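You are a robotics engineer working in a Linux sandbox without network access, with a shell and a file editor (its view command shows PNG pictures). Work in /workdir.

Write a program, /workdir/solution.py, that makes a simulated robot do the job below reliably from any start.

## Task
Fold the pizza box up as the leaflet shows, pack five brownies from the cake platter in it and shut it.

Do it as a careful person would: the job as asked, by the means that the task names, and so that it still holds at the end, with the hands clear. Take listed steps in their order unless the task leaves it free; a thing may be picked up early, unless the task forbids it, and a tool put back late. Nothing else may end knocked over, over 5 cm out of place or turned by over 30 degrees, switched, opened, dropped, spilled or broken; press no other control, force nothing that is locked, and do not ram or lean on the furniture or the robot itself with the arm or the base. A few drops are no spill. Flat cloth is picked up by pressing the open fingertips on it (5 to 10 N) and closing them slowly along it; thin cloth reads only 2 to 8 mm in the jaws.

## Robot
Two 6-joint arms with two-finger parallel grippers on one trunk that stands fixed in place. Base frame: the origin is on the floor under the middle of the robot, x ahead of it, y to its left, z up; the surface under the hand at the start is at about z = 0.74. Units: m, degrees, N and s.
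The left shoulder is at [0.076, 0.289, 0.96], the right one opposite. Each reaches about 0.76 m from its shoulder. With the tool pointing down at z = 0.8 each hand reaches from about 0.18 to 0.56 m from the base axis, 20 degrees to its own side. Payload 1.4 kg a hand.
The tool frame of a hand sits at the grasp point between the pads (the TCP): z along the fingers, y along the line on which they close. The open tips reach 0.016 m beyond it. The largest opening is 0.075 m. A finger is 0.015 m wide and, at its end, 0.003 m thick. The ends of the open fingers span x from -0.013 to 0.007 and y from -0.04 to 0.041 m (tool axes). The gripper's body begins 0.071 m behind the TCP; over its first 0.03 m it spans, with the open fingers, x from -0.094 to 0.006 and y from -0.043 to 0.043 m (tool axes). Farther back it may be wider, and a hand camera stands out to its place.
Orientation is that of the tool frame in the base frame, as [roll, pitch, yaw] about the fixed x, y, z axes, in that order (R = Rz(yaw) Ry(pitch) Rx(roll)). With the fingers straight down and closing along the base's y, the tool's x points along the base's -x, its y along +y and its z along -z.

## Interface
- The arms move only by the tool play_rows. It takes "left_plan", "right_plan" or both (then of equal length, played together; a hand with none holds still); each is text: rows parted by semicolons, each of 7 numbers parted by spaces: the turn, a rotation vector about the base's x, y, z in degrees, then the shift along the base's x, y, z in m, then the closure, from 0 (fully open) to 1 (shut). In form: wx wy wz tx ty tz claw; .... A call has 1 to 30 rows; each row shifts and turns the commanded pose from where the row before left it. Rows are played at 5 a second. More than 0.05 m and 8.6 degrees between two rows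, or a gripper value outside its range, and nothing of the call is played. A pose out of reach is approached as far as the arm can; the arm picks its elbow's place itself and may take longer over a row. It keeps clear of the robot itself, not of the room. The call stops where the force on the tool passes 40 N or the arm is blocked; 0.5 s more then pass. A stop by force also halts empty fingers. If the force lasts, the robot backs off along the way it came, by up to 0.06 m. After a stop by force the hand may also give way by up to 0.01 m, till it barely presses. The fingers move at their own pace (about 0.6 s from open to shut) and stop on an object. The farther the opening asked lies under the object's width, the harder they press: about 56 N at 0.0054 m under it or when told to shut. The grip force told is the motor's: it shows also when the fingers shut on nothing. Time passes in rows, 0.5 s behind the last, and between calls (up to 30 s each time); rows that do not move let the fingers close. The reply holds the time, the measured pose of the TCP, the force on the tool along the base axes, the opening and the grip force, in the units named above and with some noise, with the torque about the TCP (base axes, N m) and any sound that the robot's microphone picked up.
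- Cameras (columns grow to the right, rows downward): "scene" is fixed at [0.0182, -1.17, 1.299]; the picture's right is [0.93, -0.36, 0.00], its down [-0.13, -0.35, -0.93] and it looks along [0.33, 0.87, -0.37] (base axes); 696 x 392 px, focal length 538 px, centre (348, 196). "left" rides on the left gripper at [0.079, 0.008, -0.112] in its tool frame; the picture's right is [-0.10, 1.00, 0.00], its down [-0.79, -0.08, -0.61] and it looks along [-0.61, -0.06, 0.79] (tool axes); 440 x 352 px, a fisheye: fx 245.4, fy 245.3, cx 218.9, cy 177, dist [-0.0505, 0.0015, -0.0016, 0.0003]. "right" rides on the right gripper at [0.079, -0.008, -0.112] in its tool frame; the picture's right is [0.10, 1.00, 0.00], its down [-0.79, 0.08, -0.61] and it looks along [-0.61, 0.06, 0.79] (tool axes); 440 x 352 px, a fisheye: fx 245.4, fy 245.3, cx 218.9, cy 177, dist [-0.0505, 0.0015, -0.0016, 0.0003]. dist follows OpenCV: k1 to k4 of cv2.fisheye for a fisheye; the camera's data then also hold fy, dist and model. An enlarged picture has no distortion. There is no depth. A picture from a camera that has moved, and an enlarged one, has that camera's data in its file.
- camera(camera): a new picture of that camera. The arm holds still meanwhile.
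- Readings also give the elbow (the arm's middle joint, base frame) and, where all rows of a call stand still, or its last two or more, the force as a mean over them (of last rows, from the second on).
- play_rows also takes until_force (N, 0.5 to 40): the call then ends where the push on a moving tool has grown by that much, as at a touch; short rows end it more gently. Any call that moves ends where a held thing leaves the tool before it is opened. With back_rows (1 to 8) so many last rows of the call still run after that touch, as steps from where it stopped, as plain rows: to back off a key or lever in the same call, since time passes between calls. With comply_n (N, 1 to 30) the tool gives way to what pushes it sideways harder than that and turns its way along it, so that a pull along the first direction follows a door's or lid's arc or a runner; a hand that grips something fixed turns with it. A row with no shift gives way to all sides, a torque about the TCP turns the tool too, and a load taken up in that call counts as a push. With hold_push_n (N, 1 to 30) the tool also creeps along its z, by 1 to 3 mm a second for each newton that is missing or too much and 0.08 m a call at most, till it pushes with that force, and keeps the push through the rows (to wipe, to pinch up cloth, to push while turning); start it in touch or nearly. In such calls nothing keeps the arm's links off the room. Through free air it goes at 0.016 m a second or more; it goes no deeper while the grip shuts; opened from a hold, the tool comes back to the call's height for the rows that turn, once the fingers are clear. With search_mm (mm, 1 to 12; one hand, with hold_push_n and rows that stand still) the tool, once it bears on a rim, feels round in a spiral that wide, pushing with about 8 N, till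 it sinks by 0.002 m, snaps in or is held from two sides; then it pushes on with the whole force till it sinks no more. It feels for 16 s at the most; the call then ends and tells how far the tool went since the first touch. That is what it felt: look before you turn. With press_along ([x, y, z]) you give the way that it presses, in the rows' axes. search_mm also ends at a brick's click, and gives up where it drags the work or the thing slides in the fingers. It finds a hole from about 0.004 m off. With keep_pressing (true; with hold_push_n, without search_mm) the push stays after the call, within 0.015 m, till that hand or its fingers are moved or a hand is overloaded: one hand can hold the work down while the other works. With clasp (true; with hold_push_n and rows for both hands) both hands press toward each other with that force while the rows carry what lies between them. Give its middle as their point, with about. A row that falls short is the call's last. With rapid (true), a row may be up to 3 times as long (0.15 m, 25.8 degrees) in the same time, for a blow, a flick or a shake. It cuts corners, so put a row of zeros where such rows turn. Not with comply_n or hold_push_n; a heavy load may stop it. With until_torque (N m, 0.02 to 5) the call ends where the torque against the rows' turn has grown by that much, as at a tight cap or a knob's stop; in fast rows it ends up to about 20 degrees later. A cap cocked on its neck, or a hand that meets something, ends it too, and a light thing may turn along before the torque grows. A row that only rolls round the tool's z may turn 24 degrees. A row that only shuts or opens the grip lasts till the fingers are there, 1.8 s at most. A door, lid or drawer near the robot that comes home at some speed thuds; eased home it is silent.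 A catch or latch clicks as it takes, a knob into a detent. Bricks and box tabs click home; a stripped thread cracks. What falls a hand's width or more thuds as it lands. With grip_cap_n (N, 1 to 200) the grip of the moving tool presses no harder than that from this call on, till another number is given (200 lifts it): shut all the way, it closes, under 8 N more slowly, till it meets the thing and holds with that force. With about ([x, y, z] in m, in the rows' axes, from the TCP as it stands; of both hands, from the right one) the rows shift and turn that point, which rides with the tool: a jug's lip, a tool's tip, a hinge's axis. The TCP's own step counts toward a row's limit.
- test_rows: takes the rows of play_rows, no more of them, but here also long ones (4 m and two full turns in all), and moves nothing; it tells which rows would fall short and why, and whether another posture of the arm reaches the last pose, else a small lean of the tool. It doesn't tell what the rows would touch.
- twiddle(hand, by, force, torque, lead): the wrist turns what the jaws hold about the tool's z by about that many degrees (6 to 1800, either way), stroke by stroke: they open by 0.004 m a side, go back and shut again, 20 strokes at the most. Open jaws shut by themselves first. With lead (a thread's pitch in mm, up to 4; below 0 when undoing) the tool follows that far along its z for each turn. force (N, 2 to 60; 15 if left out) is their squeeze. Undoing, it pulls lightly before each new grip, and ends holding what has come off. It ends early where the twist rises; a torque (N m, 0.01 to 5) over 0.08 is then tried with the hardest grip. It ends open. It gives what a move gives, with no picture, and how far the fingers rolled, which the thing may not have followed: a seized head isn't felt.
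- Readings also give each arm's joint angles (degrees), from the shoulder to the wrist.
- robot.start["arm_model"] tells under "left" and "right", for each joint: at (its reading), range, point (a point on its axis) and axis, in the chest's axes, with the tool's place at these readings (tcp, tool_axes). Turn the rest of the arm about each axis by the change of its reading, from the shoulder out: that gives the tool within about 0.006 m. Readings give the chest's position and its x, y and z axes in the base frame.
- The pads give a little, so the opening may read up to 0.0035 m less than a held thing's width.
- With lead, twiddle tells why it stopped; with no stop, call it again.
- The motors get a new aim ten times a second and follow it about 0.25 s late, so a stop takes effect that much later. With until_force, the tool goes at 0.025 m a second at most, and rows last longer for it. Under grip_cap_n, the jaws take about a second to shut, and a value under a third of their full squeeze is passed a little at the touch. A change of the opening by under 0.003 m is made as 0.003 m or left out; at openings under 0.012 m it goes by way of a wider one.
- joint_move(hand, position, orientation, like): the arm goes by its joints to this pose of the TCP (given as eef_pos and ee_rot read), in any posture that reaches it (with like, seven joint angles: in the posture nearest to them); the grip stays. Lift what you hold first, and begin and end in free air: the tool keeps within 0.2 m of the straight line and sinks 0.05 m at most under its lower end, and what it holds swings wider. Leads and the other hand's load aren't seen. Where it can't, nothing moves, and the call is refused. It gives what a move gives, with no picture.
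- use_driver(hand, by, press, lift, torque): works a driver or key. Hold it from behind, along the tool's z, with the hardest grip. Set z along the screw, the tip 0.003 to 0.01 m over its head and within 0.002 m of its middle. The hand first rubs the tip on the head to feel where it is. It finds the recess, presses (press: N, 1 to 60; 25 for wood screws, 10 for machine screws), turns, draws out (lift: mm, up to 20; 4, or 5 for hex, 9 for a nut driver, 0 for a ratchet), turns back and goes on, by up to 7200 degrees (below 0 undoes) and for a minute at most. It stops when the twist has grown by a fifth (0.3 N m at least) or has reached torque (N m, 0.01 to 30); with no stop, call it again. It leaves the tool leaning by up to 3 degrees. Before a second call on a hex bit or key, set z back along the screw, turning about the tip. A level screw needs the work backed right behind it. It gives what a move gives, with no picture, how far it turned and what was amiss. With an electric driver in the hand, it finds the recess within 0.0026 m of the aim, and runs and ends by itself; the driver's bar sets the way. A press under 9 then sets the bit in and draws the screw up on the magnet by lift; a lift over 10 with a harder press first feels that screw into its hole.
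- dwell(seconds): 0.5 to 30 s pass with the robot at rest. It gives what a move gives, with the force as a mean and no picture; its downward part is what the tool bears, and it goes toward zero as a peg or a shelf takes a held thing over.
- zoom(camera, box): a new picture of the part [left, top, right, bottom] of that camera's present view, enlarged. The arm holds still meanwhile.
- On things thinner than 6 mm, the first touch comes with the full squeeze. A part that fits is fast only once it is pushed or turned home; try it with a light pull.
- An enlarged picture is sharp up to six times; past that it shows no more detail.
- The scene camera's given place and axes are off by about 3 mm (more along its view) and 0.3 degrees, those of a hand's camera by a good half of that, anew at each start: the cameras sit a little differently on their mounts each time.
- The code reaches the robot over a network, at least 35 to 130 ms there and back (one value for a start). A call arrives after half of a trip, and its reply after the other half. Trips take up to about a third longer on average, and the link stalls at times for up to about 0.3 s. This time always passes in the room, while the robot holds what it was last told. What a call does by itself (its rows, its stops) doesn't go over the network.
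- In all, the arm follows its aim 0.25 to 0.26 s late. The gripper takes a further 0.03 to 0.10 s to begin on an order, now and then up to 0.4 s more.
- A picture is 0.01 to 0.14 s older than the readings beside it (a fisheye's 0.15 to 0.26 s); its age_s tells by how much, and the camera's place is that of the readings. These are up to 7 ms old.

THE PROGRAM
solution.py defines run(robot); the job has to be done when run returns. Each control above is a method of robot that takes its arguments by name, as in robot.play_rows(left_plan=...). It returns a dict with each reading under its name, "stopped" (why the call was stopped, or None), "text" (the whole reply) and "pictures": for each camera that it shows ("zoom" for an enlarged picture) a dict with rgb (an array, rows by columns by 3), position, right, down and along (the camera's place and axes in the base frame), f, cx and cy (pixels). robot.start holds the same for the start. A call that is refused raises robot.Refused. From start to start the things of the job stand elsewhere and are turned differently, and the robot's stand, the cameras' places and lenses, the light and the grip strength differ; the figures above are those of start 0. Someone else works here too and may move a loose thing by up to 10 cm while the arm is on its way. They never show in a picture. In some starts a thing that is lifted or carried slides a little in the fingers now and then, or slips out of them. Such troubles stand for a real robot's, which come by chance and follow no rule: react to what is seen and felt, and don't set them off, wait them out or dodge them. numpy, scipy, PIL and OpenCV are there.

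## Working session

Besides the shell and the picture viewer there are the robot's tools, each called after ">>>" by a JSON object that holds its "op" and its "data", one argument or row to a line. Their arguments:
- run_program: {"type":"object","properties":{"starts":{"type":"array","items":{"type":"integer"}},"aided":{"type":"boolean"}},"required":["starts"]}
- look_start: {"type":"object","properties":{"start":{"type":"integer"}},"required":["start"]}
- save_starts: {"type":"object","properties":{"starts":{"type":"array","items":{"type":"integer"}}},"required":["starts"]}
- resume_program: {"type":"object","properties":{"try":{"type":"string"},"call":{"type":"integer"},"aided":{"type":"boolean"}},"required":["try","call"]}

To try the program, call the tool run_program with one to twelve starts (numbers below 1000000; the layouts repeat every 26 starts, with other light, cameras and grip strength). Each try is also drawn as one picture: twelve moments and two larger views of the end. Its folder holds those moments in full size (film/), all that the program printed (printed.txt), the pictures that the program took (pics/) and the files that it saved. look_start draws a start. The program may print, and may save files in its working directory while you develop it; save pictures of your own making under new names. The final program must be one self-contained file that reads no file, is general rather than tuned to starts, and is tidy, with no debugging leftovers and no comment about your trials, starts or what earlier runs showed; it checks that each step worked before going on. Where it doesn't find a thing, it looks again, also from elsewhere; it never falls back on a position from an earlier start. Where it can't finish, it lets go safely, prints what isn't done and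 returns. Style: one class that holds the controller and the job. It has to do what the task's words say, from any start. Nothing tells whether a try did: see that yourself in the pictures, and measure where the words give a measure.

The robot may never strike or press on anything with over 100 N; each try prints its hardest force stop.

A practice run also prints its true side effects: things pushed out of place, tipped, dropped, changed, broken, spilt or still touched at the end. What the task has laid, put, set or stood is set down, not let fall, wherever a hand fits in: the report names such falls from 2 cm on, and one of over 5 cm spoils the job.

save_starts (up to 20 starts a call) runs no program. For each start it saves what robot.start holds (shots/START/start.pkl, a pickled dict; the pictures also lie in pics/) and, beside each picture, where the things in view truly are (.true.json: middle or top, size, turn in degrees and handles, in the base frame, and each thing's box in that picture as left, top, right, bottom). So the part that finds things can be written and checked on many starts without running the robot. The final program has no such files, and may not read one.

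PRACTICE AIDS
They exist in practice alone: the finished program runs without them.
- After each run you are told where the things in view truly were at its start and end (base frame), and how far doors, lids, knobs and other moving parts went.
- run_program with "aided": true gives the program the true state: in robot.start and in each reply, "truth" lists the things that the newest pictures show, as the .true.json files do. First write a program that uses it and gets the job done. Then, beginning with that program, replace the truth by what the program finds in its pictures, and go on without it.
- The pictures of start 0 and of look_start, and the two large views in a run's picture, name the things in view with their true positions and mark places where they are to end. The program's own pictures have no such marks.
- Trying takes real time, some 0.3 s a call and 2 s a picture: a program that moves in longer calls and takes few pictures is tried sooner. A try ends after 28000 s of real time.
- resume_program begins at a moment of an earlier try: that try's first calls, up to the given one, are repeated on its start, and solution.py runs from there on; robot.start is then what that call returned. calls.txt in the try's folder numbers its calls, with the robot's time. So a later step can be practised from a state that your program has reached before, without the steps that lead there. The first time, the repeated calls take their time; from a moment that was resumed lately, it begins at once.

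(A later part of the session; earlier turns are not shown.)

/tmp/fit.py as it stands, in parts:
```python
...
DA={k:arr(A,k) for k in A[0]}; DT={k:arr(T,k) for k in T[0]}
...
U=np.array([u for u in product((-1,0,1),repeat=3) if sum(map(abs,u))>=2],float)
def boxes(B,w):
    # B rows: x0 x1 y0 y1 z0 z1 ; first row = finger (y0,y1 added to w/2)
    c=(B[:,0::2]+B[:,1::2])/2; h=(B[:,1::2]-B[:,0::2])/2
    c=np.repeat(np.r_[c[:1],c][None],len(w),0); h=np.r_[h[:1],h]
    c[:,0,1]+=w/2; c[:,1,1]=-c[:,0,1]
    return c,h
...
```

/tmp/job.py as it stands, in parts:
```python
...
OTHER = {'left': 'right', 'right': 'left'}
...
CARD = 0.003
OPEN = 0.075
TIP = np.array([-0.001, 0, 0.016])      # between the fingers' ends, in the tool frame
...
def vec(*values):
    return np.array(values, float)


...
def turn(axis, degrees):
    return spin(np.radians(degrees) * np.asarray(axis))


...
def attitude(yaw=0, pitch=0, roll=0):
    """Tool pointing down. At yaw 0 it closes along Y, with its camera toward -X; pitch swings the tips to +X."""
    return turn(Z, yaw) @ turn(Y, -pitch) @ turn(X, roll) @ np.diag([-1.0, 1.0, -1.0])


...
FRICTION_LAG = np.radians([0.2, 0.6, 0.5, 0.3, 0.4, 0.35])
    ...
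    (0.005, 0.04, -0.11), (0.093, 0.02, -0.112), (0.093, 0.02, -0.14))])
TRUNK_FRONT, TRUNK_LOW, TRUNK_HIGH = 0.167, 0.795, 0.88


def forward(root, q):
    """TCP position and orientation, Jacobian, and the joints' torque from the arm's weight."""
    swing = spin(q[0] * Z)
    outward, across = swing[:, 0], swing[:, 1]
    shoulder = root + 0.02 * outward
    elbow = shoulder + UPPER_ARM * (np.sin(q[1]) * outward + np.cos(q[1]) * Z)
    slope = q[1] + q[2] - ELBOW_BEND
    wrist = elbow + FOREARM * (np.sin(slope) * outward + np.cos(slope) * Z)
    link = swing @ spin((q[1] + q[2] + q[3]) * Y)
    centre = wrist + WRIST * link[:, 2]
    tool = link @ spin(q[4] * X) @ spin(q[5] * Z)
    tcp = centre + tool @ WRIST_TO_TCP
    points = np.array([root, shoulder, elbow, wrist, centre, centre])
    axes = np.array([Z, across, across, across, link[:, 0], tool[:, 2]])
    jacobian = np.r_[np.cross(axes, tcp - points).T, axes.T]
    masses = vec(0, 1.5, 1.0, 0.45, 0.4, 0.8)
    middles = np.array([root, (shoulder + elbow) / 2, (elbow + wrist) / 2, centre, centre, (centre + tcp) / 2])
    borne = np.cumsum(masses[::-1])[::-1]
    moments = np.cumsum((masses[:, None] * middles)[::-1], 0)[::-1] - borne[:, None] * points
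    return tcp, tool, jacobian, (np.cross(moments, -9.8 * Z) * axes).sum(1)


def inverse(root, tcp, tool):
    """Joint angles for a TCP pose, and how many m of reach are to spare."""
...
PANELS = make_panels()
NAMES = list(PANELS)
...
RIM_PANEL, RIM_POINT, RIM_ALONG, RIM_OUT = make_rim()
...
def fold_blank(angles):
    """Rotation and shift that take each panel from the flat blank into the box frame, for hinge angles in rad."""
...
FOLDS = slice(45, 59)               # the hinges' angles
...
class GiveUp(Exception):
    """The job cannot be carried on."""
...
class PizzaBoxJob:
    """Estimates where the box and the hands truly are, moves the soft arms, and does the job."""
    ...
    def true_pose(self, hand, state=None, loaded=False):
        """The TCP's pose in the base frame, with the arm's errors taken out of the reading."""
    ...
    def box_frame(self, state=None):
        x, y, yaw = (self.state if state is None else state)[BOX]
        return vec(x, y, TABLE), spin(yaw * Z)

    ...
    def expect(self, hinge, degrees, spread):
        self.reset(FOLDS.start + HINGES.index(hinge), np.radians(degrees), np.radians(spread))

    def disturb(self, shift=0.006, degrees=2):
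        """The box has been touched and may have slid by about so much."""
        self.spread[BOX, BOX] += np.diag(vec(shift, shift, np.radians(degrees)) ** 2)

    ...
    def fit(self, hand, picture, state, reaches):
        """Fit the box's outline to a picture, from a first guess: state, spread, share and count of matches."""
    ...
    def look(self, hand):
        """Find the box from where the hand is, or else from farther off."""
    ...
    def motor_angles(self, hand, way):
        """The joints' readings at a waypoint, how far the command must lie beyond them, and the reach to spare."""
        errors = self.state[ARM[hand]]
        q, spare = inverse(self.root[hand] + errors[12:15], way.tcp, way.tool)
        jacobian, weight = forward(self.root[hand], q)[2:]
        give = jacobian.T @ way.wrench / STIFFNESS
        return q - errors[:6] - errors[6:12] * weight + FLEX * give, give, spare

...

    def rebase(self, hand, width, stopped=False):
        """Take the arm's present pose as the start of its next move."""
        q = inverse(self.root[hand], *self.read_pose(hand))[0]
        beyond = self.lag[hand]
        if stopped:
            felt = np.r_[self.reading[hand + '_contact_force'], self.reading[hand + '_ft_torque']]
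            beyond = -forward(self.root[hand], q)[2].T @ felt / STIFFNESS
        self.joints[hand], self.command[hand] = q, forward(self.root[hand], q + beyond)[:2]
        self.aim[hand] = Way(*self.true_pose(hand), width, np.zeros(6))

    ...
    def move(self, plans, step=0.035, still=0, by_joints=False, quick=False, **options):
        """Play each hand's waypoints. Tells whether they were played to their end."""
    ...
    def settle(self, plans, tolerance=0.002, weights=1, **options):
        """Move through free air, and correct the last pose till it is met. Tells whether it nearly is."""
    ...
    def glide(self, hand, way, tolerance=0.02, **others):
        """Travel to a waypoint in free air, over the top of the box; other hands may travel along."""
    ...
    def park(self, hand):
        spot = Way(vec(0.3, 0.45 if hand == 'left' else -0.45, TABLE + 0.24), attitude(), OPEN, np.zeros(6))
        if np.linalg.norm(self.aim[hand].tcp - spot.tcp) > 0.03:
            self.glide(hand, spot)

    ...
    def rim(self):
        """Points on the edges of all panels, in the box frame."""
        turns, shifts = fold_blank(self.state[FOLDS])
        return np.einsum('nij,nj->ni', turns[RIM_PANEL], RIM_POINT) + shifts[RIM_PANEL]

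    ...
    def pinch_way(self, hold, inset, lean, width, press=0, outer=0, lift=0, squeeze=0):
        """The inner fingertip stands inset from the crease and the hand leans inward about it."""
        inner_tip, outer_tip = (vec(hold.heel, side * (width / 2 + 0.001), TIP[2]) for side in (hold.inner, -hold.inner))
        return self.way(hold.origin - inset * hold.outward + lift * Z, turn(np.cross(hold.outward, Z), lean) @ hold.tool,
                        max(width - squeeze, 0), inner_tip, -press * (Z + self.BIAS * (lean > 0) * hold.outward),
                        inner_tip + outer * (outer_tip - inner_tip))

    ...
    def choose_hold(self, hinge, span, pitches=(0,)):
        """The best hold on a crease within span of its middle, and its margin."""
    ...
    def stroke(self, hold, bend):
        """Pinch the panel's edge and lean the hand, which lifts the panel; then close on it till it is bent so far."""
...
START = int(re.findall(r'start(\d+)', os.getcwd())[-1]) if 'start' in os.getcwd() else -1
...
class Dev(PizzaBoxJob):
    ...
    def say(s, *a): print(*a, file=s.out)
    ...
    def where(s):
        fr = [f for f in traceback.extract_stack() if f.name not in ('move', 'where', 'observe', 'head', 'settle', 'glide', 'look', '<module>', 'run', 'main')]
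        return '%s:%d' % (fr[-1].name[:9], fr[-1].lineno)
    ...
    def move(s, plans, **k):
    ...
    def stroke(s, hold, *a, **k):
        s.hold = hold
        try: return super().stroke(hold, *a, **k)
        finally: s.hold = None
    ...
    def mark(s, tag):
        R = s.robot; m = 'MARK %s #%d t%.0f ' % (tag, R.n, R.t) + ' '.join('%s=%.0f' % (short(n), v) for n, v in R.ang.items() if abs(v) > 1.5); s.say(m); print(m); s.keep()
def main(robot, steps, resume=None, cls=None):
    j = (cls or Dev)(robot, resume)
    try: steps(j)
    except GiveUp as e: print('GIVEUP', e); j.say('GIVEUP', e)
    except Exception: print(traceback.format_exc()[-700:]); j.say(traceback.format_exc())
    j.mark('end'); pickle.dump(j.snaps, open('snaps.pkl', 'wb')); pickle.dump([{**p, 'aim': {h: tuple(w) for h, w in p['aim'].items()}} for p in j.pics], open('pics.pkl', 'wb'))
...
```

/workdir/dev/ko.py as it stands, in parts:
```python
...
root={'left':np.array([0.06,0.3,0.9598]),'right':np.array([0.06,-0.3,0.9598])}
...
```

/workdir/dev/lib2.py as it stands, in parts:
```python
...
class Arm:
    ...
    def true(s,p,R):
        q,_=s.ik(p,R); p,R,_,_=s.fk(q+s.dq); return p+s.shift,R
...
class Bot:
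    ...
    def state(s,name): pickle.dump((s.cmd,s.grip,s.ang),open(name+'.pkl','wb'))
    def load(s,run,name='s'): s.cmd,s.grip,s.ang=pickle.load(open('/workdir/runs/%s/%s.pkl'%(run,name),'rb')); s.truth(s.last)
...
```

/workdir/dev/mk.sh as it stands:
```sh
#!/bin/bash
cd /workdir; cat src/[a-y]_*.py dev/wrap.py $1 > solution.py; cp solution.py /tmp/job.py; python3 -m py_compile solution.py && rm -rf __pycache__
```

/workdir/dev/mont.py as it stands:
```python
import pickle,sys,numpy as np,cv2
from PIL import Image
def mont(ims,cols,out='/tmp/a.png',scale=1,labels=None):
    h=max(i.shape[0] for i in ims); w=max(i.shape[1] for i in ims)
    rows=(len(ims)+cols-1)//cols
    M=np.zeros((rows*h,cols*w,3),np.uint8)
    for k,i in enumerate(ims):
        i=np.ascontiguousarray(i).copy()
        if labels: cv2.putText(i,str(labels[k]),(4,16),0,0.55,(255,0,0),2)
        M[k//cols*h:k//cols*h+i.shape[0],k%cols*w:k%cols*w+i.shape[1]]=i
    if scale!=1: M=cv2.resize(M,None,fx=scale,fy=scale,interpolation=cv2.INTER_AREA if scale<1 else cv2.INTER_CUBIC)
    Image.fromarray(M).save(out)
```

View /tmp/a.png

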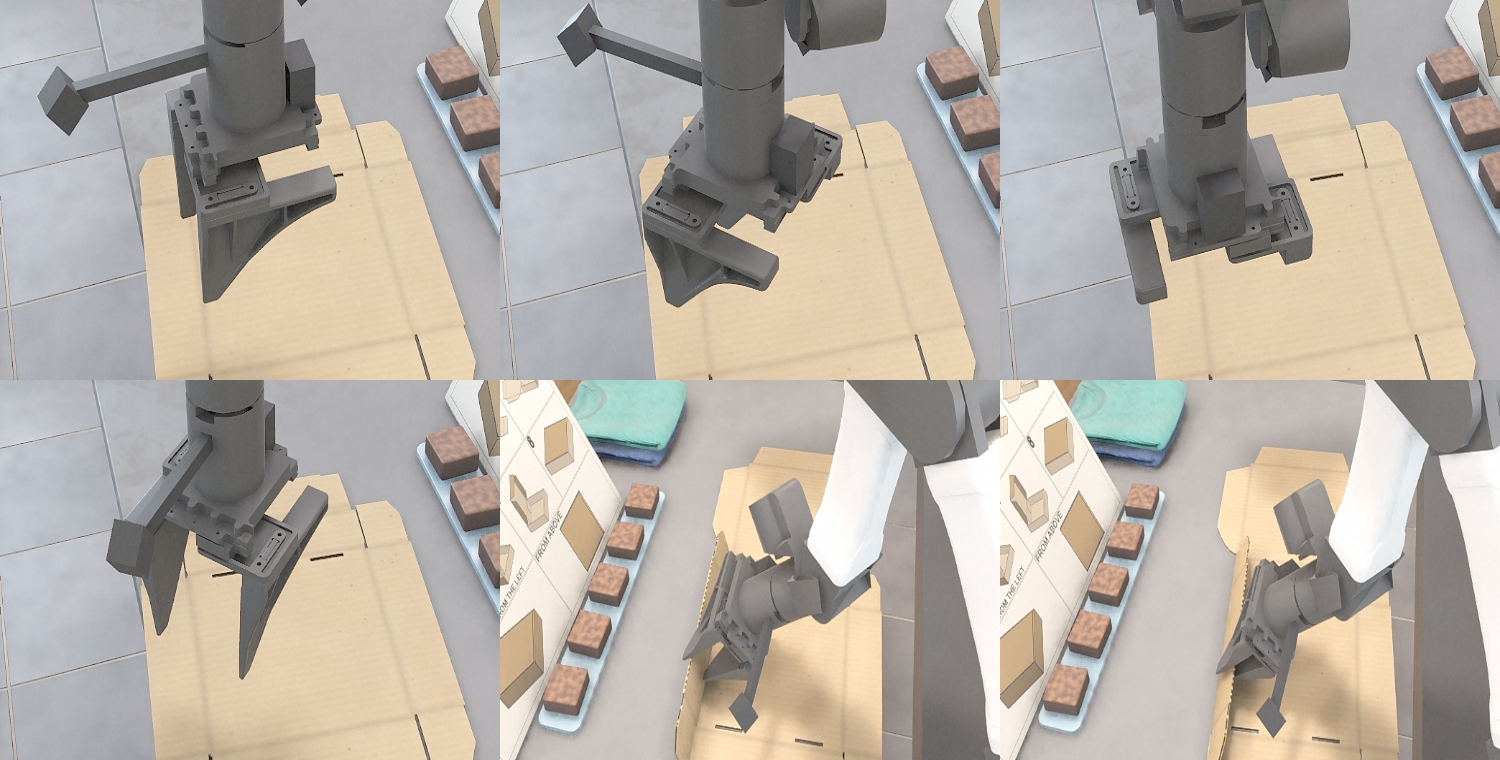

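```bash
cd /workdir; python3 - <<'E'
p='src/a_head.py'; s=open(p).read()
s=s.replace('''TRUNK_FRONT, TRUNK_LOW, TRUNK_HIGH = 0.167, 0.795, 0.88
''','''TRUNK_FRONT, TRUNK_LOW, TRUNK_HIGH = 0.167, 0.795, 0.88
CORNERS = np.array([corner for corner in product((-1, 0, 1), repeat=3) if corner.count(0) < 2])


def bulk(width):
    """Middles and half sizes of the boxes round a hand, in its tool frame, that the other arm is kept out of."""
    spans = np.array([[-0.1, 0.017, width / 2 + 0.03, -0.13, 0.008], [-0.12, 0.012, 0.062, -0.185, -0.08],
                      [0.016, 0.133, 0.012, -0.18, -0.105]])
    low, high = np.c_[spans[:, 0], -spans[:, 2], spans[:, 3]], spans[:, [1, 2, 4]]
    return (low + high) / 2, (high - low) / 2


def outside(points, middles, halves):
    """How far each point is from the nearest of some boxes."""
    beyond = np.abs(points[:, None] - middles) - halves
    return (np.linalg.norm(np.maximum(beyond, 0), axis=2) + np.minimum(beyond.max(2), 0)).min(1)


def finger_faces(width):
    """The wedge that holds both fingers, in the tool frame: outward normals and their distances."""
    normals = np.array([[0, 0, 1], [1, 0, 0], [-1, 0, 0.6], [0, 1, 0.2], [0, -1, 0.2], [0, 0, -1]])
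    lengths = np.linalg.norm(normals, axis=1)
    return normals / lengths[:, None], vec(0.016, 0.007, 0.0196, width / 2 + 0.0062, width / 2 + 0.0062, 0.071) / lengths
''')
s=s.replace('''def forward(root, q):
    """TCP position and orientation, Jacobian, and the joints' torque from the arm's weight."""''','''def forward(root, q):
    """TCP position and orientation, Jacobian, the joints' torque from the arm's weight, and points of the forearm."""''')
s=s.replace("(np.cross(moments, -9.8 * Z) * axes).sum(1)\n","(np.cross(moments, -9.8 * Z) * axes).sum(1), np.linspace(elbow, wrist, 6)[2:]\n")
open(p,'w').write(s)
for p in('src/b_see.py','src/c_move.py'):
    s=open(p).read().replace("q)[2:]","q)[2:4]"); open(p,'w').write(s)
p='src/c_move.py'; s=open(p).read()
s=s.replace('''    def rebase(self''','''    def occupied(self, hand, way, commanded=False):
        """The room that an arm takes up at a waypoint, as the robot reckons it."""
        q, give, _ = self.motor_angles(hand, way)
        tcp, tool, *_, forearm = forward(self.root[hand], q + give * commanded)
        middles, halves = bulk(way.width)
        return tcp, tool, (middles, halves), tcp + (middles[:, None] + halves[:, None] * CORNERS).reshape(-1, 3) @ tool.T, forearm

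    @staticmethod
    def between(one, other):
        """The gap in mm between two arms, each as occupied gives it."""
        gaps = [np.linalg.norm(one[4][:, None] - other[4], axis=2).min() - 0.09]
        for (tcp, tool, boxes, _, _), (*_, corners, forearm) in ((one, other), (other, one)):
            gaps += [outside((corners - tcp) @ tool, *boxes).min(), outside((forearm - tcp) @ tool, *boxes).min() - 0.04]
        return 1000 * min(gaps)

    def rebase(self''')
open(p,'w').write(s)
E
cat > src/e_two.py <<'E'

    # ------------------------------------------------------------ folding with one hand while the other holds

    def leeway(self, way, points):
        """The gap in mm between a hand at a waypoint and points that are given in the box frame."""
        origin, axes = self.box_frame()
        local = (origin + points @ axes.T - way.tcp) @ way.tool
        normals, distances = finger_faces(way.width)
        body = outside(local, np.array([[-0.044, 0, -0.13], [0.05, 0, -0.125]]), np.array([[0.05, 0.06, 0.07], [0.05, 0.02, 0.025]]))
        return 1000 * min((local @ normals.T - distances).max(1).min(), body.min())

    def choose_brace(self, hand, ways, spots, force):
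        """Where and how the hand can press the box down while the other goes through its waypoints, and the margin."""
        rooms = [self.occupied(OTHER[hand], way, True) for way in ways]
        raised = self.rim()
        raised = raised[raised[:, 2] > 0.008]
        side = 1 if hand == 'right' else -1
        options = sorted((40 * rank / len(spots) * 0.2 + 0.03 * abs(yaw) + 0.12 * pitch + 0.12 * roll, spot, yaw, pitch, roll)
                         for (rank, spot), yaw, pitch, roll in product(enumerate(spots), (0, 30, -30, 60, -60), (0, 15, 30), (0, 15, 28)))
        best = -np.inf, None
        for cost, spot, yaw, pitch, roll in options:
            if 14 - cost <= best[0]:
                break
            way = self.way(vec(*spot, CARD), attitude(side * yaw, pitch, side * roll), 0, force=-force * Z)
            margin = min(14, self.margin(hand, [way, way._replace(tcp=way.tcp + 0.08 * Z, wrench=np.zeros(6))]))
            if margin - cost > best[0]:
                room = self.occupied(hand, way)
                margin = min(margin, self.leeway(way, raised) - 3, *(self.between(room, other) for other in rooms))
                best = max(best, (margin - cost, margin, way), key=lambda option: option[0])
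        return best[1:]

    def brace(self, hand, way):
        """Bring the shut fingers down on the box and press."""
        def above(height, share=0):
            return way._replace(tcp=way.tcp + height * Z, wrench=share * way.wrench)

        if not self.glide(hand, above(0.02), 0.006):
            raise GiveUp('the %s hand cannot get to where it should hold the box' % hand)
        self.move({hand: [above(0.012), above(0.006), above(0), above(0, 0.2), above(0, 0.5), way]})

    def let_go(self, hand):
        """Lift the hand that holds the box down."""
        way = self.aim[hand]
        free = way._replace(tcp=self.true_pose(hand)[0], wrench=np.zeros(6))
        self.settle({hand: [way._replace(wrench=0.4 * way.wrench), free._replace(tcp=free.tcp + 0.006 * Z),
                            free._replace(tcp=free.tcp + 0.1 * Z)]}, 0.03)

    def behind(self, hinge, angle, spot, tool, off=0.0, push=0.0):
        """The waypoint at which the shut fingers touch the back of a panel, their tip by a spot of the flat blank."""
        folds, number = self.state[FOLDS].copy(), NAMES.index(hinge)
        folds[number - 1] = np.radians(angle)
        rotation, shift = (part[number] for part in fold_blank(folds))
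        tip, back = rotation @ spot + shift, -rotation[:, 2]
        normals, distances = finger_faces(0)
        edge = (RIM_POINT[RIM_PANEL == number] @ rotation.T + shift - tip) @ tool + TIP
        rates = normals @ (back @ tool)
        crossings = (edge @ normals.T - distances) / np.where(np.abs(rates) < 1e-6, 1e-6, rates)
        enter, leave = np.where(rates > -1e-6, crossings, -1).max(1), np.where(rates > -1e-6, 1, crossings).min(1)
        clear = max([np.abs(back @ tool) @ vec(0.008, 0.003, 0), *leave[leave > enter]])
        return self.way(tip + (clear + CARD / 2 + off) * back, tool, 0, force=-push * back)

    def sweep_ways(self, hinge, spot, tool, bend, push):
        """Waypoints to come down behind a panel, to push it over till it is bent so far, and to let it spring back."""
        start = self.angle(hinge)
        down = self.behind(hinge, start, spot, tool, 0.012)
        over = [self.behind(hinge, angle, spot, tool, push=push * (angle - start) / (bend - start))
                for angle in np.linspace(start, bend, int((bend - start) / 12) + 2)]
        back = [self.behind(hinge, bend - less, spot, tool, less / 8000) for less in (20, 40, 60)]
        return ([down._replace(tcp=down.tcp + 0.045 * Z), down], over, back + [back[-1]._replace(tcp=back[-1].tcp + 0.07 * Z)])

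    def sweep(self, hand, hinge, ways, bend):
        """Carry out the waypoints of sweep_ways, and see how the panel stays."""
        down, over, back = ways
        if self.glide(hand, down[0], 0.005) and self.move({hand: down[1:]}, step=0.02):
            self.move({hand: over}, still=2)
        self.settle({hand: back}, 0.03)
        self.expect(hinge, 0.6 * (bend - 15), 12)
        self.disturb(0.003, 1)

    def ear_ways(self, hand, ear, bend):
        """The sweep that folds an ear in, with the fingers turned to lie flat on it at the end, and its margin."""
        panel = PANELS[ear]
        across, along = np.sign(panel.hinge[:2])
        spot = panel.hinge + 0.04 * panel.outward + 0.002 * across * X
        best = -np.inf, None
        for pitch, yaw in product((0, 15, 30), (60, 30, 0)):
            ways = self.sweep_ways(ear, spot, turn(Y, -pitch) @ attitude(yaw * across * along), bend, 1.5)
            margin = min(self.margin(hand, ways[0] + ways[1][::4] + ways[2][-1:]), 14)
            best = max(best, (margin - 0.2 * pitch + 0.05 * yaw - 3, ways), key=lambda pair: pair[0])
        return best

    def fold_ears(self, end):
        """Fold the two ears at the front or the back of the sides inward."""
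        hand, along = ('left', 1) if end == 'front' else ('right', -1)
        ears = ['%s %s ear' % (side, end) for side in ('far', 'near')]
        ways = [way for ear in ears for part in self.ear_ways(hand, ear, 150)[1] for way in part[::4]]
        spots = [(x, -along * y) for y in (0.04, 0.07, 0.125, 0.14) for x in (0, -0.03, 0.02)]
        margin, way = self.choose_brace(OTHER[hand], ways, spots, 14)
        self.say('brace margin', margin, way.tcp * 1e3)
        self.park(hand)
        self.brace(OTHER[hand], way)
        for ear in ears:
            self.sweep(hand, ear, self.ear_ways(hand, ear, 150)[1], 150)
            self.look(hand)
        self.let_go(OTHER[hand])
E
cat > /tmp/e.py <<'E'
def steps(j):
    j.park('right')
    j.fold_ears('front'); j.mark('front ears')
    j.fold_ears('back'); j.mark('back ears')
    j.park('right')
    m,hold=j.choose_hold('inner wall',0.0); j.say('hold',m,hold.hand)
    j.glide(hold.hand,j.pinch_way(hold,0.02,0,OPEN,lift=0.09)); j.look(hold.hand)
    for k in range(3):
        j.stroke(hold,120); j.look(hold.hand); j.mark('IW')
        if j.robot.ang['inner wall']+j.robot.ang['wall top']>18: break
def run(robot): main(robot,steps,'030')
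E
dev/mk.sh /tmp/e.py; cat > dev/fake.py <<'E'
# offline dry run: kinematics only, pictures are skipped.  fake.py START [RUN CALL]
import sys,os,pickle,glob,json,time,numpy as np
os.makedirs('/tmp/dry',exist_ok=True); os.chdir('/tmp/dry'); sys.path.insert(0,'/tmp')
import job as J
from scipy.spatial.transform import Rotation as R
class Fake:
    Refused=RuntimeError
    def __init__(s,n,run=None,call=None):
        s.start=pickle.load(open('/workdir/shots/%d/start.pkl'%(n%26),'rb')); s.t=0; J.START=n
        s.start['truth']=json.load(open(glob.glob('/workdir/shots/%d/**/*scene*.true.json'%(n%26),recursive=True)[0]))['things']
        if run:
            S=pickle.load(open('/workdir/runs/%s_start%d/snaps.pkl'%(run,n),'rb'))
            s.t,d=min(((t,pickle.loads(v)) for t,v in S.items()),key=lambda p:abs(p[1]['n']-int(call)))
            s.start.update(d['reading']); s.start['time_s']=s.t; s.start['truth']=[]
        s.r=dict(s.start)
    def play_rows(s,left_plan=None,right_plan=None,rapid=False,**k):
        r=dict(s.r); r['text']=''; r['stopped']=None
        for h,p in(('left',left_plan),('right',right_plan)):
            if not p: continue
            rows=np.array([[float(v) for v in x.split()] for x in p.split(';')]); assert len(rows)<=30
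            P=np.array(r[h+'_eef_pos']); M=R.from_euler('xyz',r[h+'_ee_rot'],degrees=True)
            for x in rows:
                assert np.linalg.norm(x[:3])<=8.6*(3 if rapid else 1) and np.linalg.norm(x[3:6])<=0.05*(3 if rapid else 1)
                P=P+x[3:6]; M=R.from_rotvec(np.radians(x[:3]))*M
            r[h+'_eef_pos']=P; r[h+'_ee_rot']=M.as_euler('xyz',degrees=True); r[h+'_grip_width']=0.075*(1-rows[-1,6]); n=len(rows)
        s.t+=n*0.2+0.6; r['time_s']=s.t; r.pop('truth',None); s.r=r; return r
    def camera(s,camera): return {'pictures':{camera:s.start['pictures'][camera]}}
    def zoom(s,camera,box): return {'pictures':{'zoom':s.start['pictures'][camera]}}
    def dwell(s,seconds): return s.r
def obs(s,hand,picture): s.match=(1,0,False); return True
J.PizzaBoxJob.observe=obs; J.PizzaBoxJob.learn_fingertips=lambda *a:None
J.FRICTION_LAG[:]=0
if __name__=='__main__':
    t=time.process_time(); J.run(Fake(int(sys.argv[1]),*sys.argv[2:])); print('cpu',time.process_time()-t)
E
python3 dev/fake.py 1 030 300; cut -c1-150 /tmp/dry/log.txt | head -30
python3 - <<'E'
import sys; sys.path.insert(0,'/workdir/dev')
from ko import *
def occ(h,p,R,w):
    q=J.inverse(root[h],p,R)[0]; fa=J.forward(root[h],q)[4]; m,hf=J.bulk(w)
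    return p,R,(m,hf),p+(m[:,None]+hf[:,None]*J.CORNERS).reshape(-1,3)@R.T,fa
r=[J.PizzaBoxJob.between(occ('left',x['p'],x['R'],0.075),occ('right',x['op'],x['oR'],x['ow'])) for x in S['arm']]
print(np.percentile(r,[0,2,10,50,90,98,100]))
E
```

```text
MARK front ears #314 t512 FL=88 fW=81 fS=72 nS=69 nW=81
MARK back ears #328 t539 FL=88 fW=81 fS=72 nS=69 nW=81
MARK IW #337 t551 FL=88 fW=81 fS=72 nS=69 nW=81
MARK IW #343 t559 FL=88 fW=81 fS=72 nS=69 nW=81
MARK IW #349 t568 FL=88 fW=81 fS=72 nS=69 nW=81
MARK end #349 t568 FL=88 fW=81 fS=72 nS=69 nW=81
cpu 2.649975798
resumed at call 300 t 484.6 484.6
#301 t486 park:673  |r -86,-428,223 w75.0 g0 F1,1,0 
brace margin 13.80664972720903 [ 347.6 -143.4  759. ]
#302 t489 brace:918  |r -29,-125,23 w0.0 g0 F1,1,0 
#303 t491 brace:920  |r -40,-139,-21 w0.0 g0 F1,1,0 
#304 t493 sweep:955  |l 135,139,64 w0.0 g0 F0,0,1 
#305 t495 sweep:955  |l 135,138,19 w0.0 g0 F0,0,1 
#306 t498 sweep:956  |l 94,60,38 w0.0 g0 F0,0,1 
#307 t500 sweep:957  |l 67,117,111 w0.0 g0 F0,0,1 
#308 t500 fold_ears:985  SEE l ok 1.00 0  est 375,-18,1.7 FL~88(88)±0 fS~72(72)±0 fFE~81(1)±12 fW~79(81)±1 nS~70(69)±0 nW~79(81)±2
#309 t503 sweep:955  |l -146,138,59 w0.0 g0 F0,0,1 
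#310 t504 sweep:955  |l -146,138,14 w0.0 g0 F0,0,1 
#311 t508 sweep:956  |l -91,63,36 w0.0 g0 F0,0,1 
#312 t510 sweep:957  |l -69,126,112 w0.0 g0 F0,0,1 
#313 t510 fold_ears:985  SEE l ok 1.00 0  est 375,-18,1.7 FL~88(88)±0 fS~72(72)±0 fFE~81(1)±12 fW~79(81)±1 nS~70(69)±0 nFE~81(-1)±12 nW~79(81)±2
#314 t512 let_go:926  |r -40,-138,79 w0.0 g0 F1,1,0 
MARK front ears #314 t512 FL=88 fW=81 fS=72 nS=69 nW=81
brace margin 14 [369.5 121.9 759. ]
#315 t514 park:673  |r -86,-429,224 w75.0 g0 F1,1,0 
#316 t516 brace:918  |l 0,140,23 w0.0 g0 F0,0,1 
#317 t518 brace:920  |l -8,151,-25 w0.0 g0 F0,0,1 
#318 t520 sweep:955  |r 134,-138,64 w0.0 g0 F1,1,0 
#319 t522 sweep:955  |r 134,-138,19 w0.0 g0 F1,1,0 
#320 t525 sweep:956  |r 94,-60,38 w0.0 g0 F1,1,0 
#321 t527 sweep:957  |r 68,-115,111 w0.0 g0 F1,1,0 
#322 t527 fold_ears:985  SEE r ok 1.00 0  est 375,-18,1.7 FL~88(88)±0 fS~72(72)±0 fFE~81(1)±12 fBE~81(0)±12 fW~79(81)±1 nS~70(69)±0 nFE~81(-1)±12 nW~7
#323 t530 sweep:955  |r -144,-138,59 w0.0 g0 F1,1,0 
#324 t531 sweep:955  |r -144,-138,14 w0.0 g0 F1,1,0 
#325 t535 sweep:956  |r -91,-63,35 w0.0 g0 F1,1,0 
#326 t537 sweep:957  |r -68,-126,112 w0.0 g0 F1,1,0 
[-58.2 -53.6 -47.  -31.1 -11.7  -1.5  22.1]
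```

```bash
cd /workdir; cat > /tmp/fit2.py <<'E'
s=open('/tmp/fit.py').read(); exec(s[:s.index('def boxes')])
def bx(v,w):
    S=v[:-2].reshape(-1,5); n=len(w)
    low=np.repeat(np.c_[S[:,0],-S[:,2],S[:,3]][None],n,0); high=np.repeat(S[:,[1,2,4]][None],n,0)
    low[:,:2,1]-=w[:,None]/2; high[:,:2,1]+=w[:,None]/2
    return (low+high)/2,np.abs(high-low)/2
def pts(c,h,p,R): return p[:,None]+((c[:,:,None]+h[:,:,None]*U).reshape(len(p),-1,3))@R.transpose(0,2,1)
def sdf(x,c,h,p,R):
    d=np.abs(((x-p[:,None])@R)[:,:,None]-c[:,None])-h[:,None]
    return (np.sqrt((np.maximum(d,0)**2).sum(-1))+np.minimum(d.max(-1),0)).min((1,2))
def lk(L): return L[:,0:1]+np.array([.4,.6,.8,1])[None,:,None]*(L[:,1:2]-L[:,0:1])
la,lb=lk(DA['L']),lk(DA['oL'])
def res(v):
    a=bx(v,DA['w'])+(DA['p'],DA['R']); b=bx(v,DA['ow'])+(DA['op'],DA['oR']); r,m=v[-2:]
    return 1e3*(np.min([sdf(pts(*a),*b),sdf(pts(*b),*a),sdf(la,*b)-r,sdf(lb,*a)-r,np.linalg.norm(la[:,:,None]-lb[:,None],axis=-1).min((1,2))-2*r],0)-m)
v0=np.r_[-0.02,0.007,0.005,-0.03,0.016, -0.07,0.007,0.015,-0.08,-0.04, -0.094,0.006,0.045,-0.17,-0.075, 0.01,0.1,0.012,-0.14,-0.1, 0.035,0.02]
v=v0
for k in range(3):
    v=least_squares(lambda v:np.r_[res(v),(v-v0)*150],v,loss='soft_l1',f_scale=2,max_nfev=14,x_scale=0.01,diff_step=1e-3).x
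    print(np.percentile(res(v),[0,2,10,50,90,98,100]).round(1))
np.set_printoptions(precision=3,suppress=True); print(v[:-2].reshape(-1,5),v[-2:])
E
time python3 /tmp/fit2.py
```

```text
[-4.4 -4.1 -3.3 -0.2  5.8 10.5 18.2]
[-7.1 -3.8 -3.1 -0.2  5.4 10.5 16.6]
[-8.5 -3.4 -2.5 -0.2  4.7  9.6 16.3]
[[-0.05   0.016  0.025 -0.065 -0.012]
 [-0.133  0.027  0.072 -0.118 -0.059]
 [-0.142  0.012  0.099 -0.22  -0.16 ]
 [ 0.022  0.135 -0.019 -0.178 -0.133]] [ 0.019 -0.027]
real	0m46.204s
user	0m49.941s
sys	0m0.180s
```

```bash
cd /workdir; cat > /tmp/fit3.py <<'E'
s=open('/tmp/fit.py').read(); exec(s[:s.index('def boxes')])
def balls(P,p,R,w,L,r):
    c=[]
    for s in(-1,1):
        loc=np.stack([np.broadcast_to(P[:,0],(len(p),len(P))),s*(P[:,1]+K*w[:,None]/2),np.broadcast_to(P[:,2],(len(p),len(P)))],-1)
        c.append(p[:,None]+loc@R.transpose(0,2,1))
    c+=[L[:,0:1]+np.array([.4,.6,.8,1])[None,:,None]*(L[:,1:2]-L[:,0:1])]
    return np.concatenate(c,1),np.r_[P[:,3],P[:,3],[r]*4]
def smin(d,s):
    m=d.min(1); return m if s==0 else m-s*np.log(np.exp(-(d-m[:,None])/s).sum(1))
def res(v,s=0):
    P=v[:-1].reshape(-1,4)
    c,r=balls(P,DA['p'],DA['R'],DA['w'],DA['L'],v[-1]); o,_=balls(P,DA['op'],DA['oR'],DA['ow'],DA['oL'],v[-1])
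    d=np.sqrt(np.maximum((c**2).sum(-1)[:,:,None]+(o**2).sum(-1)[:,None]-2*c@o.transpose(0,2,1),1e-9))-r[:,None]-r[None]
    return 1e3*smin(d.reshape(len(d),-1),s)
P0=np.array([[0,0.003,0.0,0.02],[-0.015,0.005,-0.04,0.03],[-0.06,0.005,-0.07,0.03],[-0.02,0.0,-0.08,0.03],[-0.07,0.015,-0.1,0.04],[-0.02,0.015,-0.1,0.04],[-0.044,0,-0.17,0.05],[0.04,0,-0.125,0.02],[0.08,0,-0.125,0.03]])
K=np.array([1,1,1,1,0,0,0,0,0])
v0=np.r_[P0.ravel(),0.045]; v=v0
for s in(0.003,0.001,0):
    v=least_squares(lambda v:np.r_[res(v,s),(v-v0)*150],v,loss='soft_l1',f_scale=2,max_nfev=25,x_scale=0.01).x
    print(np.percentile(res(v),[0,2,10,50,90,98,100]).round(1))
np.set_printoptions(precision=3,suppress=True); print(v[:-1].reshape(-1,4),v[-1:])
E
time python3 /tmp/fit3.py
```

```text
[-54.9 -22.2  -9.2   0.9  11.2  18.5  29.8]
[-47.6 -18.5 -10.    0.   10.4  17.   29.4]
[-47.8 -18.6 -10.   -0.   10.4  17.   29.5]
[[ 0.022  0.048 -0.027  0.015]
 [-0.034 -0.018 -0.008  0.009]
 [-0.145  0.097 -0.02   0.012]
 [ 0.017  0.004 -0.078  0.015]
 [-0.183  0.087 -0.177 -0.025]
 [-0.06   0.167 -0.123 -0.017]
 [-0.056  0.012 -0.172  0.053]
 [-0.02   0.017 -0.169  0.035]
 [ 0.148  0.013 -0.135 -0.011]] [0.049]
real	0m12.839s
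user	0m19.416s
sys	0m0.120s
```

```bash
cd /workdir; cat > /tmp/fit4.py <<'E'
s=open('/tmp/fit.py').read(); exec(s[:s.index('def boxes')])
def bx(v,w,p,R):
    S=v[:-2].reshape(-1,5); n=len(w)
    low=np.repeat(np.c_[S[:,0],-S[:,2],S[:,3]][None],n,0); high=np.repeat(S[:,[1,2,4]][None],n,0)
    low[:,:1,1]-=w[:,None]/2; high[:,:1,1]+=w[:,None]/2
    return p[:,None]+((low+high)/2)@R.transpose(0,2,1),np.abs(high-low)/2
Ra,Rb=DA['R'].transpose(0,2,1),DA['oR'].transpose(0,2,1)
cr=np.cross(Ra[:,:,None],Rb[:,None]).reshape(-1,9,3); cr=cr/np.maximum(np.linalg.norm(cr,axis=2,keepdims=True),0.02)
def lk(L): return L[:,0:1]+np.array([.4,.6,.8,1])[None,:,None]*(L[:,1:2]-L[:,0:1])
la,lb=lk(DA['L']),lk(DA['oL'])
def sdf(x,c,h,R):
    d=np.abs(np.einsum('nijk,nkl->nijl',x[:,:,None]-c[:,None],R))-h[:,None]
    return (np.sqrt((np.maximum(d,0)**2).sum(-1))+np.minimum(d.max(-1),0)).min((1,2))
for AX in(np.concatenate([Ra,Rb],1),np.concatenate([Ra,Rb,cr],1)):
  pa,pb=np.abs(AX@DA['R']).transpose(0,2,1),np.abs(AX@DA['oR']).transpose(0,2,1)
  def res(v):
    (ca,ha),(cb,hb)=bx(v,DA['w'],DA['p'],DA['R']),bx(v,DA['ow'],DA['op'],DA['oR']); r,m=v[-2:]
    g=(np.abs((ca@AX.transpose(0,2,1))[:,:,None]-(cb@AX.transpose(0,2,1))[:,None])-(ha@pa)[:,:,None]-(hb@pb)[:,None]).max(-1).min((1,2))
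    return 1e3*(np.min([g,sdf(la,cb,hb,DA['oR'])-r,sdf(lb,ca,ha,DA['R'])-r,np.linalg.norm(la[:,:,None]-lb[:,None],axis=-1).min((1,2))-2*r],0)-m)
  v0=np.r_[-0.09,0.007,0.02,-0.08,0.016, -0.094,0.006,0.045,-0.19,-0.075, 0.01,0.1,0.012,-0.15,-0.1, 0.035,0.01]
  v=v0
  for k in range(3):
    v=least_squares(lambda v:np.r_[res(v),(v-v0)*100],v,loss='soft_l1',f_scale=2,max_nfev=20,x_scale=0.01,diff_step=1e-3).x
  print(np.percentile(res(v),[0,2,10,50,90,98,100]).round(1))
  np.set_printoptions(precision=3,suppress=True); print(v[:-2].reshape(-1,5),v[-2:])
E
time python3 /tmp/fit4.py
```

```text
[-39.7 -25.3 -15.   -0.2  18.7  43.8  71.1]
[[-0.086 -0.018 -0.005 -0.112 -0.24 ]
 [-0.086 -0.03   0.05  -0.173 -0.157]
 [ 0.074  0.104  0.    -0.022 -0.087]] [0.007 0.026]
[-32.5 -20.8 -12.1  -0.1  18.5  44.6  68. ]
[[-0.095 -0.008 -0.009 -0.155 -0.208]
 [-0.067 -0.028  0.048 -0.188 -0.114]
 [ 0.117  0.117 -0.     0.013 -0.086]] [0.016 0.028]
real	0m4.014s
user	0m7.461s
sys	0m0.080s
```

```bash
cd /workdir; python3 - <<'E'
p='src/a_head.py'; s=open(p).read()
s=s.replace('''np.array([[-0.1, 0.017, width / 2 + 0.03, -0.13, 0.008], [-0.12, 0.012, 0.062, -0.185, -0.08],
                      [0.016, 0.133, 0.012, -0.18, -0.105]])''','''np.array([[-0.085, 0.012, width / 2 + 0.024, -0.09, 0.012], [-0.1, 0.01, 0.055, -0.185, -0.08],
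                      [0.01, 0.115, 0.015, -0.16, -0.105]])''')
open(p,'w').write(s)
E
dev/mk.sh /tmp/e.py; python3 - <<'E'
import sys; sys.path.insert(0,'/workdir/dev')
from ko import *
def occ(h,p,R,w):
    q=J.inverse(root[h],p,R)[0]; fa=J.forward(root[h],q)[4]; m,hf=J.bulk(w)
    return p,R,(m,hf),p+(m[:,None]+hf[:,None]*J.CORNERS).reshape(-1,3)@R.T,fa
r=[J.PizzaBoxJob.between(occ('left',x['p'],x['R'],0.075),occ('right',x['op'],x['oR'],x['ow'])) for x in S['arm']]
print(np.percentile(r,[0,2,10,50,90,98,100]))
E
python3 dev/fake.py 1 030 300 | tail -1; grep -A1 brace\ m /tmp/dry/log.txt
```

```text
[-49.3 -41.1 -34.2 -14.8   8.5  20.7  38.7]
cpu 2.230307086
brace margin 14 [ 377.5 -143.   759. ]
#302 t489 brace:918  |r 1,-125,23 w0.0 g0 F1,1,0 
--
brace margin 14 [365.8 106.7 758.2]
#315 t514 park:673  |r -86,-429,224 w75.0 g0 F1,1,0 
```

>>> {"op": "resume_program", "data": {
  "try": "030_start1",
  "call": 300,
  "aided": true
}}

```text
start 1: the program ran to its end; ended at 576 s after 50 calls; force stops 2, the hardest at 40 N; side effects: none; picture: runs/033_start1/film.png
truly, at the start (base frame, m): pizza box middle [0.325, -0.022, 0.741], turned 175.0 degrees; brownie middle [0.565, 0.005, 0.757], turned -91.0 degrees; pizza box inside top [0.325, -0.024, 0.743], turned 175.0 degrees; brownie middle [0.564, 0.083, 0.757], turned -92.0 degrees; brownie middle [0.566, -0.072, 0.757], turned -88.0 degrees; brownie middle [0.566, 0.16, 0.757], turned -87.0 degrees; brownie middle [0.565, -0.15, 0.757], turned -87.0 degrees; pizza box inner wall middle [0.341, 0.162, 0.741], turned to 0.0 degrees (shut 90.0, open 0.0); pizza box wall top middle [0.338, 0.133, 0.741], turned to -0.0 degrees (shut 90.0, open 0.0); pizza box front wall middle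 [0.336, 0.105, 0.741], turned to -0.0 degrees (shut 90.0, open 0.0); pizza box left front ear middle [0.457, 0.094, 0.741], turned to -0.0 degrees (shut 90.0, open 0.0); pizza box right front ear middle [0.214, 0.115, 0.741], turned to -0.0 degrees (shut 90.0, open 0.0); pizza box back wall middle [0.314, -0.149, 0.741], turned to -0.0 degrees (shut 90.0, open 0.0); pizza box lid middle [0.304, -0.27, 0.741], turned to 0.0 degrees (shut 90.0, open 0.0); pizza box right back ear middle [0.193, -0.138, 0.741], turned to 0.0 degrees (shut 90.0, open 0.0); pizza box left back ear middle [0.436, -0.159, 0.741], turned to 0.0 degrees (shut 90.0, open 0.0)
truly, at the end (base frame, m): pizza box middle [0.403, -0.032, 0.742], turned 180.0 degrees; brownie middle [0.566, 0.005, 0.757], turned -92.0 degrees; pizza box inside top [0.403, -0.034, 0.743], turned 180.0 degrees; brownie middle [0.566, 0.083, 0.757], turned -93.0 degrees; brownie middle [0.567, -0.072, 0.757], turned -89.0 degrees; brownie middle [0.568, 0.16, 0.757], turned -87.0 degrees; brownie middle [0.565, -0.15, 0.757], turned -88.0 degrees; pizza box inner wall middle [0.403, 0.151, 0.752], turned to 5.6 degrees (shut 90.0, open 0.0); pizza box wall top middle [0.403, 0.124, 0.742], turned to 14.8 degrees (shut 90.0, open 0.0); pizza box front wall middle [0.403, 0.095, 0.742], turned to -0.0 degrees (shut 90.0, open 0.0); pizza box right front ear middle [0.322, 0.074, 0.777], turned to 75.2 degrees (shut 90.0, open 0.0); pizza box left front ear middle [0.484, 0.07, 0.777], turned to 81.8 degrees (shut 90.0, open 0.0); pizza box right side middle [0.295, -0.032, 0.765], turned to 65.2 degrees (shut 90.0, open 0.0); pizza box left side middle [0.51, -0.033, 0.765], turned to 64.6 degrees (shut 90.0, open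 0.0); pizza box lid flap middle [0.401, -0.379, 0.763], turned to 87.5 degrees (shut 90.0, open 0.0); cake platter middle [0.568, 0.005, 0.743], turned -91.0 degrees
truly, parts that move: pizza box inner wall turns from 90 (shut) to 0 (open) degrees: 0 at the start, -0.1 to 20.3 on the way, 5.6 at the end; pizza box wall top turns from 90 (shut) to 0 (open) degrees: -0 at the start, -0 to 35.5 on the way, 14.8 at the end; pizza box front wall turns from 90 (shut) to 0 (open) degrees: -0 at the start, -0.1 to 0.1 on the way, -0 at the end; pizza box left front ear turns from 90 (shut) to 0 (open) degrees: -0 at the start, -0 to 150.6 on the way, 81.8 at the end; pizza box right front ear turns from 90 (shut) to 0 (open) degrees: -0 at the start, -1.8 to 146.2 on the way, 75.2 at the end; pizza box back wall turns from 90 (shut) to 0 (open) degrees: -0 at the start, -0.1 to 0.1 on the way, -0 at the end; pizza box lid turns from 90 (shut) to 0 (open) degrees: 0 at the start, 0 to 0.1 on the way, 0 at the end; pizza box right back ear turns from 90 (shut) to 0 (open) degrees: 0 at the start, -1.8 to 150.7 on the way, 77.7 at the end
MARK front ears #315 t514 fFE=78 nFE=76 FL=88 fW=81 fS=65 nS=65 nW=81
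MARK back ears #329 t543 fFE=77 nFE=76 nBE=78 fBE=78 FL=88 fW=81 fS=67 nS=65 nW=81
MARK IW #338 t556 IW=4 WT=8 fFE=77 nFE=76 nBE=78 fBE=78 FL=88 fW=81 fS=64 nS=65 nW=81
MARK IW #344 t566 IW=4 WT=9 fFE=77 nFE=75 nBE=78 fBE=78 FL=88 fW=81 fS=64 nS=65 nW=81
MARK IW #350 t576 IW=6 WT=15 fFE=77 nFE=75 nBE=78 fBE=78 FL=88 fW=81 fS=65 nS=65 nW=81
MARK end #350 t576 IW=6 WT=15 fFE=77 nFE=75 nBE=78 fBE=78 FL=88 fW=81 fS=65 nS=65 nW=81
```

```bash
cd /workdir; cut -c1-200 runs/033_start1/log.txt | sed 's/the force on the tool.*//; s/(the readings are.*/STOP/'; python3 - <<'E'
import sys,pickle; sys.path.insert(0,'dev')
from mont import mont
P=pickle.load(open('runs/033_start1/pics.pkl','rb'))
mont([p['pic']['rgb'] for p in P[:6]],3,labels=[p['n'] for p in P])
E
```

```text
resumed at call 300 t 484.6 484.6
#301 t486 park:673 B390,-17,2.0 FL=88 nW=81 fW=81 nBE=-1 nFE=-1 |r -87,-430,223 w75.1 g0 F-1,1,-1 
brace margin 14 [ 377.5 -143.   759. ]
#302 t489 brace:918 fS=72 nS=69 |r 2,-121,21 w0.0 g42 F2,-0,0 
#303 t491 brace:920  |r -1,-127,3 w0.0 g42 F-0,1,13 
#304 t494 sweep:955 fFE=1 |l 135,137,64 w0.0 g43 F1,0,1 
#305 t495 sweep:955  |l 136,139,23 w0.0 g43 F0,0,1 
#306 t499 sweep:956 fFE=151 fS=65 |l 90,65,39 w0.0 g43 F-2,1,0 
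#307 t501 sweep:957 fFE=78 |l 67,119,110 w0.0 g43 F1,1,-0 
#308 t501 fold_ears:985  SEE l ok 0.81 89  est 380,-19,1.9 FL~88(88)±0 fS~72(65)±0 fFE~78(78)±2 fW~79(81)±1 nS~70(69)±0 nW~79(81)±2
#309 t504 sweep:955  |l -146,135,63 w0.0 g43 F0,-0,1 
#310 t505 sweep:955  |l -146,140,56 w0.0 g42 F1,-0,-0 
#311 t506 sweep:955  |l -145,137,15 w0.0 g43 F-1,-0,1 
#312 t510 sweep:956 nFE=146 nS=67 |l -88,66,37 w0.0 g43 F-0,2,1 
#313 t512 sweep:957 nFE=76 |l -69,126,113 w0.0 g43 F-0,0,-0 
#314 t512 fold_ears:985  SEE l ok 0.76 109  est 374,-16,1.1 FL~88(88)±0 fS~72(65)±0 fFE~78(78)±2 fW~79(81)±1 nS~70(67)±0 nFE~81(76)±12 nW~79(81)±2
#315 t514 let_go:926 nS=65 |r 1,-131,101 w0.0 g42 F1,1,-0 
MARK front ears #315 t514 fFE=78 nFE=76 FL=88 fW=81 fS=65 nS=65 nW=81
brace margin 14 [366.8 108.8 758.2]
#316 t517 park:673  |r -82,-432,225 w75.1 g0 F0,-1,0 
#317 t519 brace:918  |l 2,124,23 w0.0 g43 F-1,0,0 
#318 t521 brace:920  |l -2,124,5 w0.0 g42 F-1,-0,17 
#319 t523 sweep:955  |r 134,-136,66 w0.0 g39 F1,0,0 
#320 t524 sweep:955  |r 135,-139,20 w0.0 g39 F-0,-0,2 
#321 t528 sweep:956 fBE=151 fS=67 |r 90,-66,37 w0.0 g38 F-3,-1,1 
#322 t530 sweep:957 fBE=78 |r 67,-120,107 w0.0 g38 F-0,1,-0 
#323 t530 fold_ears:985  SEE r ok 0.82 137  est 379,-16,0.7 FL~88(88)±0 fS~72(67)±0 fFE~78(77)±2 fBE~78(78)±2 fW~79(81)±1 nS~70(65)±0 nFE~81(76)±12 nW~80(81)±1
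#324 t534 sweep:955  |r -145,-136,63 w0.0 g39 F-0,-1,0 
#325 t535 sweep:955  |r -146,-138,14 w0.0 g39 F-1,2,4 
#326 t538 sweep:956 nBE=151 nS=66 |r -91,-68,36 w0.0 g39 F-1,-1,0 
#327 t540 sweep:957 nBE=78 nS=65 |r -70,-131,111 w0.0 g38 F-0,0,-1 
#328 t540 fold_ears:985  SEE r ok 0.83 96  est 375,-19,1.1 FL~88(88)±0 fS~72(67)±0 fFE~78(77)±2 fBE~78(78)±2 fW~79(81)±1 nS~70(65)±0 nFE~78(76)±9 nBE~81(78)±12 nW~80(81)±1
#329 t543 let_go:926  |l -7,129,101 w0.0 g42 F0,-0,-1 
MARK back ears #329 t543 fFE=77 nFE=76 nBE=78 fBE=78 FL=88 fW=81 fS=67 nS=65 nW=81
#330 t545 park:673  |r -83,-427,224 w74.8 g0 F-1,1,-1 
hold 12.014496354788275 left
#331 t546 steps:1076  |l -1,179,96 w75.1 g0 F-1,0,1 
#332 t546 steps:1076  SEE l ok 0.83 102  est 373,-17,1.3 FL~88(88)±0 fS~72(67)±0 fFE~78(77)±2 fBE~78(78)±2 fW~79(81)±1 nS~69(65)±0 nFE~78(76)±9 nBE~81(78)±12 nW~80(81)±1
#333 t548 stroke:826  |l 1,175,13 w75.1 g0 F-1,-0,1 d23 l-2 
#334 t550 stroke:830  |l 0,176,2 w74.8 g0 F1,-3,23 d22 l-2 
#335 t551 stroke:839 B390,-14,2.0  |l 0,176,2 w67.8 g10 F1,-2,21 d18 l-2 
#336 t553 stroke:849 WT=8 IW=4 fS=66 |l 1,154,20 w41.3 g0 F1,1,15 d21 l43 
#337 t556 stroke:857 B394,-17,1.0 fS=64 |l 0,178,91 w75.1 g0 F1,-1,0 d20 l0 
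#338 t556 steps:1078  SEE l ok 0.72 97  est 377,-16,-0.1 WT~0(8)±0 IW~10(4)±2 FL~88(88)±0 fS~72(64)±0 fFE~78(77)±2 fBE~78(78)±2 fW~79(81)±1 nS~69(65)±0 nFE~77(76)±9 nBE~81(78)±12 nW~80(81)±1
MARK IW #338 t556 IW=4 WT=8 fFE=77 nFE=76 nBE=78 fBE=78 FL=88 fW=81 fS=64 nS=65 nW=81
#339 t558 stroke:826  |l -2,175,24 w75.1 g0 F-1,-0,1 d23 l-1 
#340 t560 stroke:830  |l 0,178,2 w75.1 g0 F0,-0,22 d20 l-1 
#341 t562 stroke:839  |l -1,172,2 w64.3 g6 F-0,0,20 d21 l-1 
#342 t563 stroke:849 B399,-20,1.0  |l 2,152,19 w39.7 g0 F-2,3,18 d23 l42 
#343 t566 stroke:857 B400,-22,1.0  |l -0,176,92 w74.5 g0 F0,-0,-0 d21 l0 
#344 t566 steps:1078  SEE l ok 0.72 94  est 383,-21,-0.2 WT~0(9)±0 IW~11(4)±2 FL~88(88)±0 fS~72(64)±0 fFE~78(77)±2 fBE~77(78)±2 fW~80(81)±1 nS~69(65)±0 nFE~77(75)±9 nBE~81(78)±12 nW~80(81)±1
MARK IW #344 t566 IW=4 WT=9 fFE=77 nFE=75 nBE=78 fBE=78 FL=88 fW=81 fS=64 nS=65 nW=81
#345 t568 stroke:826  |l 2,176,27 w74.5 g0 F0,1,-0 d21 l-1 
#346 t570 stroke:830  |l -2,175,2 w74.5 g1 F-1,-0,21 d22 l-1 
#347 t572 stroke:839 B401,-22,1.0 IW=5 |l -2,172,2 w63.2 g10 F0,1,18 d20 l-1 
#348 t573 stroke:849 B401,-30,0.0 IW=20 WT=36 |l 1,160,24 w50.2 g5 F0,2,17 d18 l44 
#349 t576 stroke:857 B403,-32,0.0 IW=6 WT=15 |l -1,180,90 w75.1 g0 F2,-1,-1 d18 l-0 
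#350 t576 steps:1078  SEE l ok 0.65 74  est 386,-31,-1.1 WT~0(15)±0 IW~21(6)±2 FL~88(88)±0 fS~72(65)±0 fFE~78(77)±2 fBE~77(78)±2 fW~80(81)±1 nS~69(65)±0 nFE~76(75)±9 nBE~81(78)±12 nW~80(81)±1
MARK IW #350 t576 IW=6 WT=15 fFE=77 nFE=75 nBE=78 fBE=78 FL=88 fW=81 fS=65 nS=65 nW=81
MARK end #350 t576 IW=6 WT=15 fFE=77 nFE=75 nBE=78 fBE=78 FL=88 fW=81 fS=65 nS=65 nW=81
```

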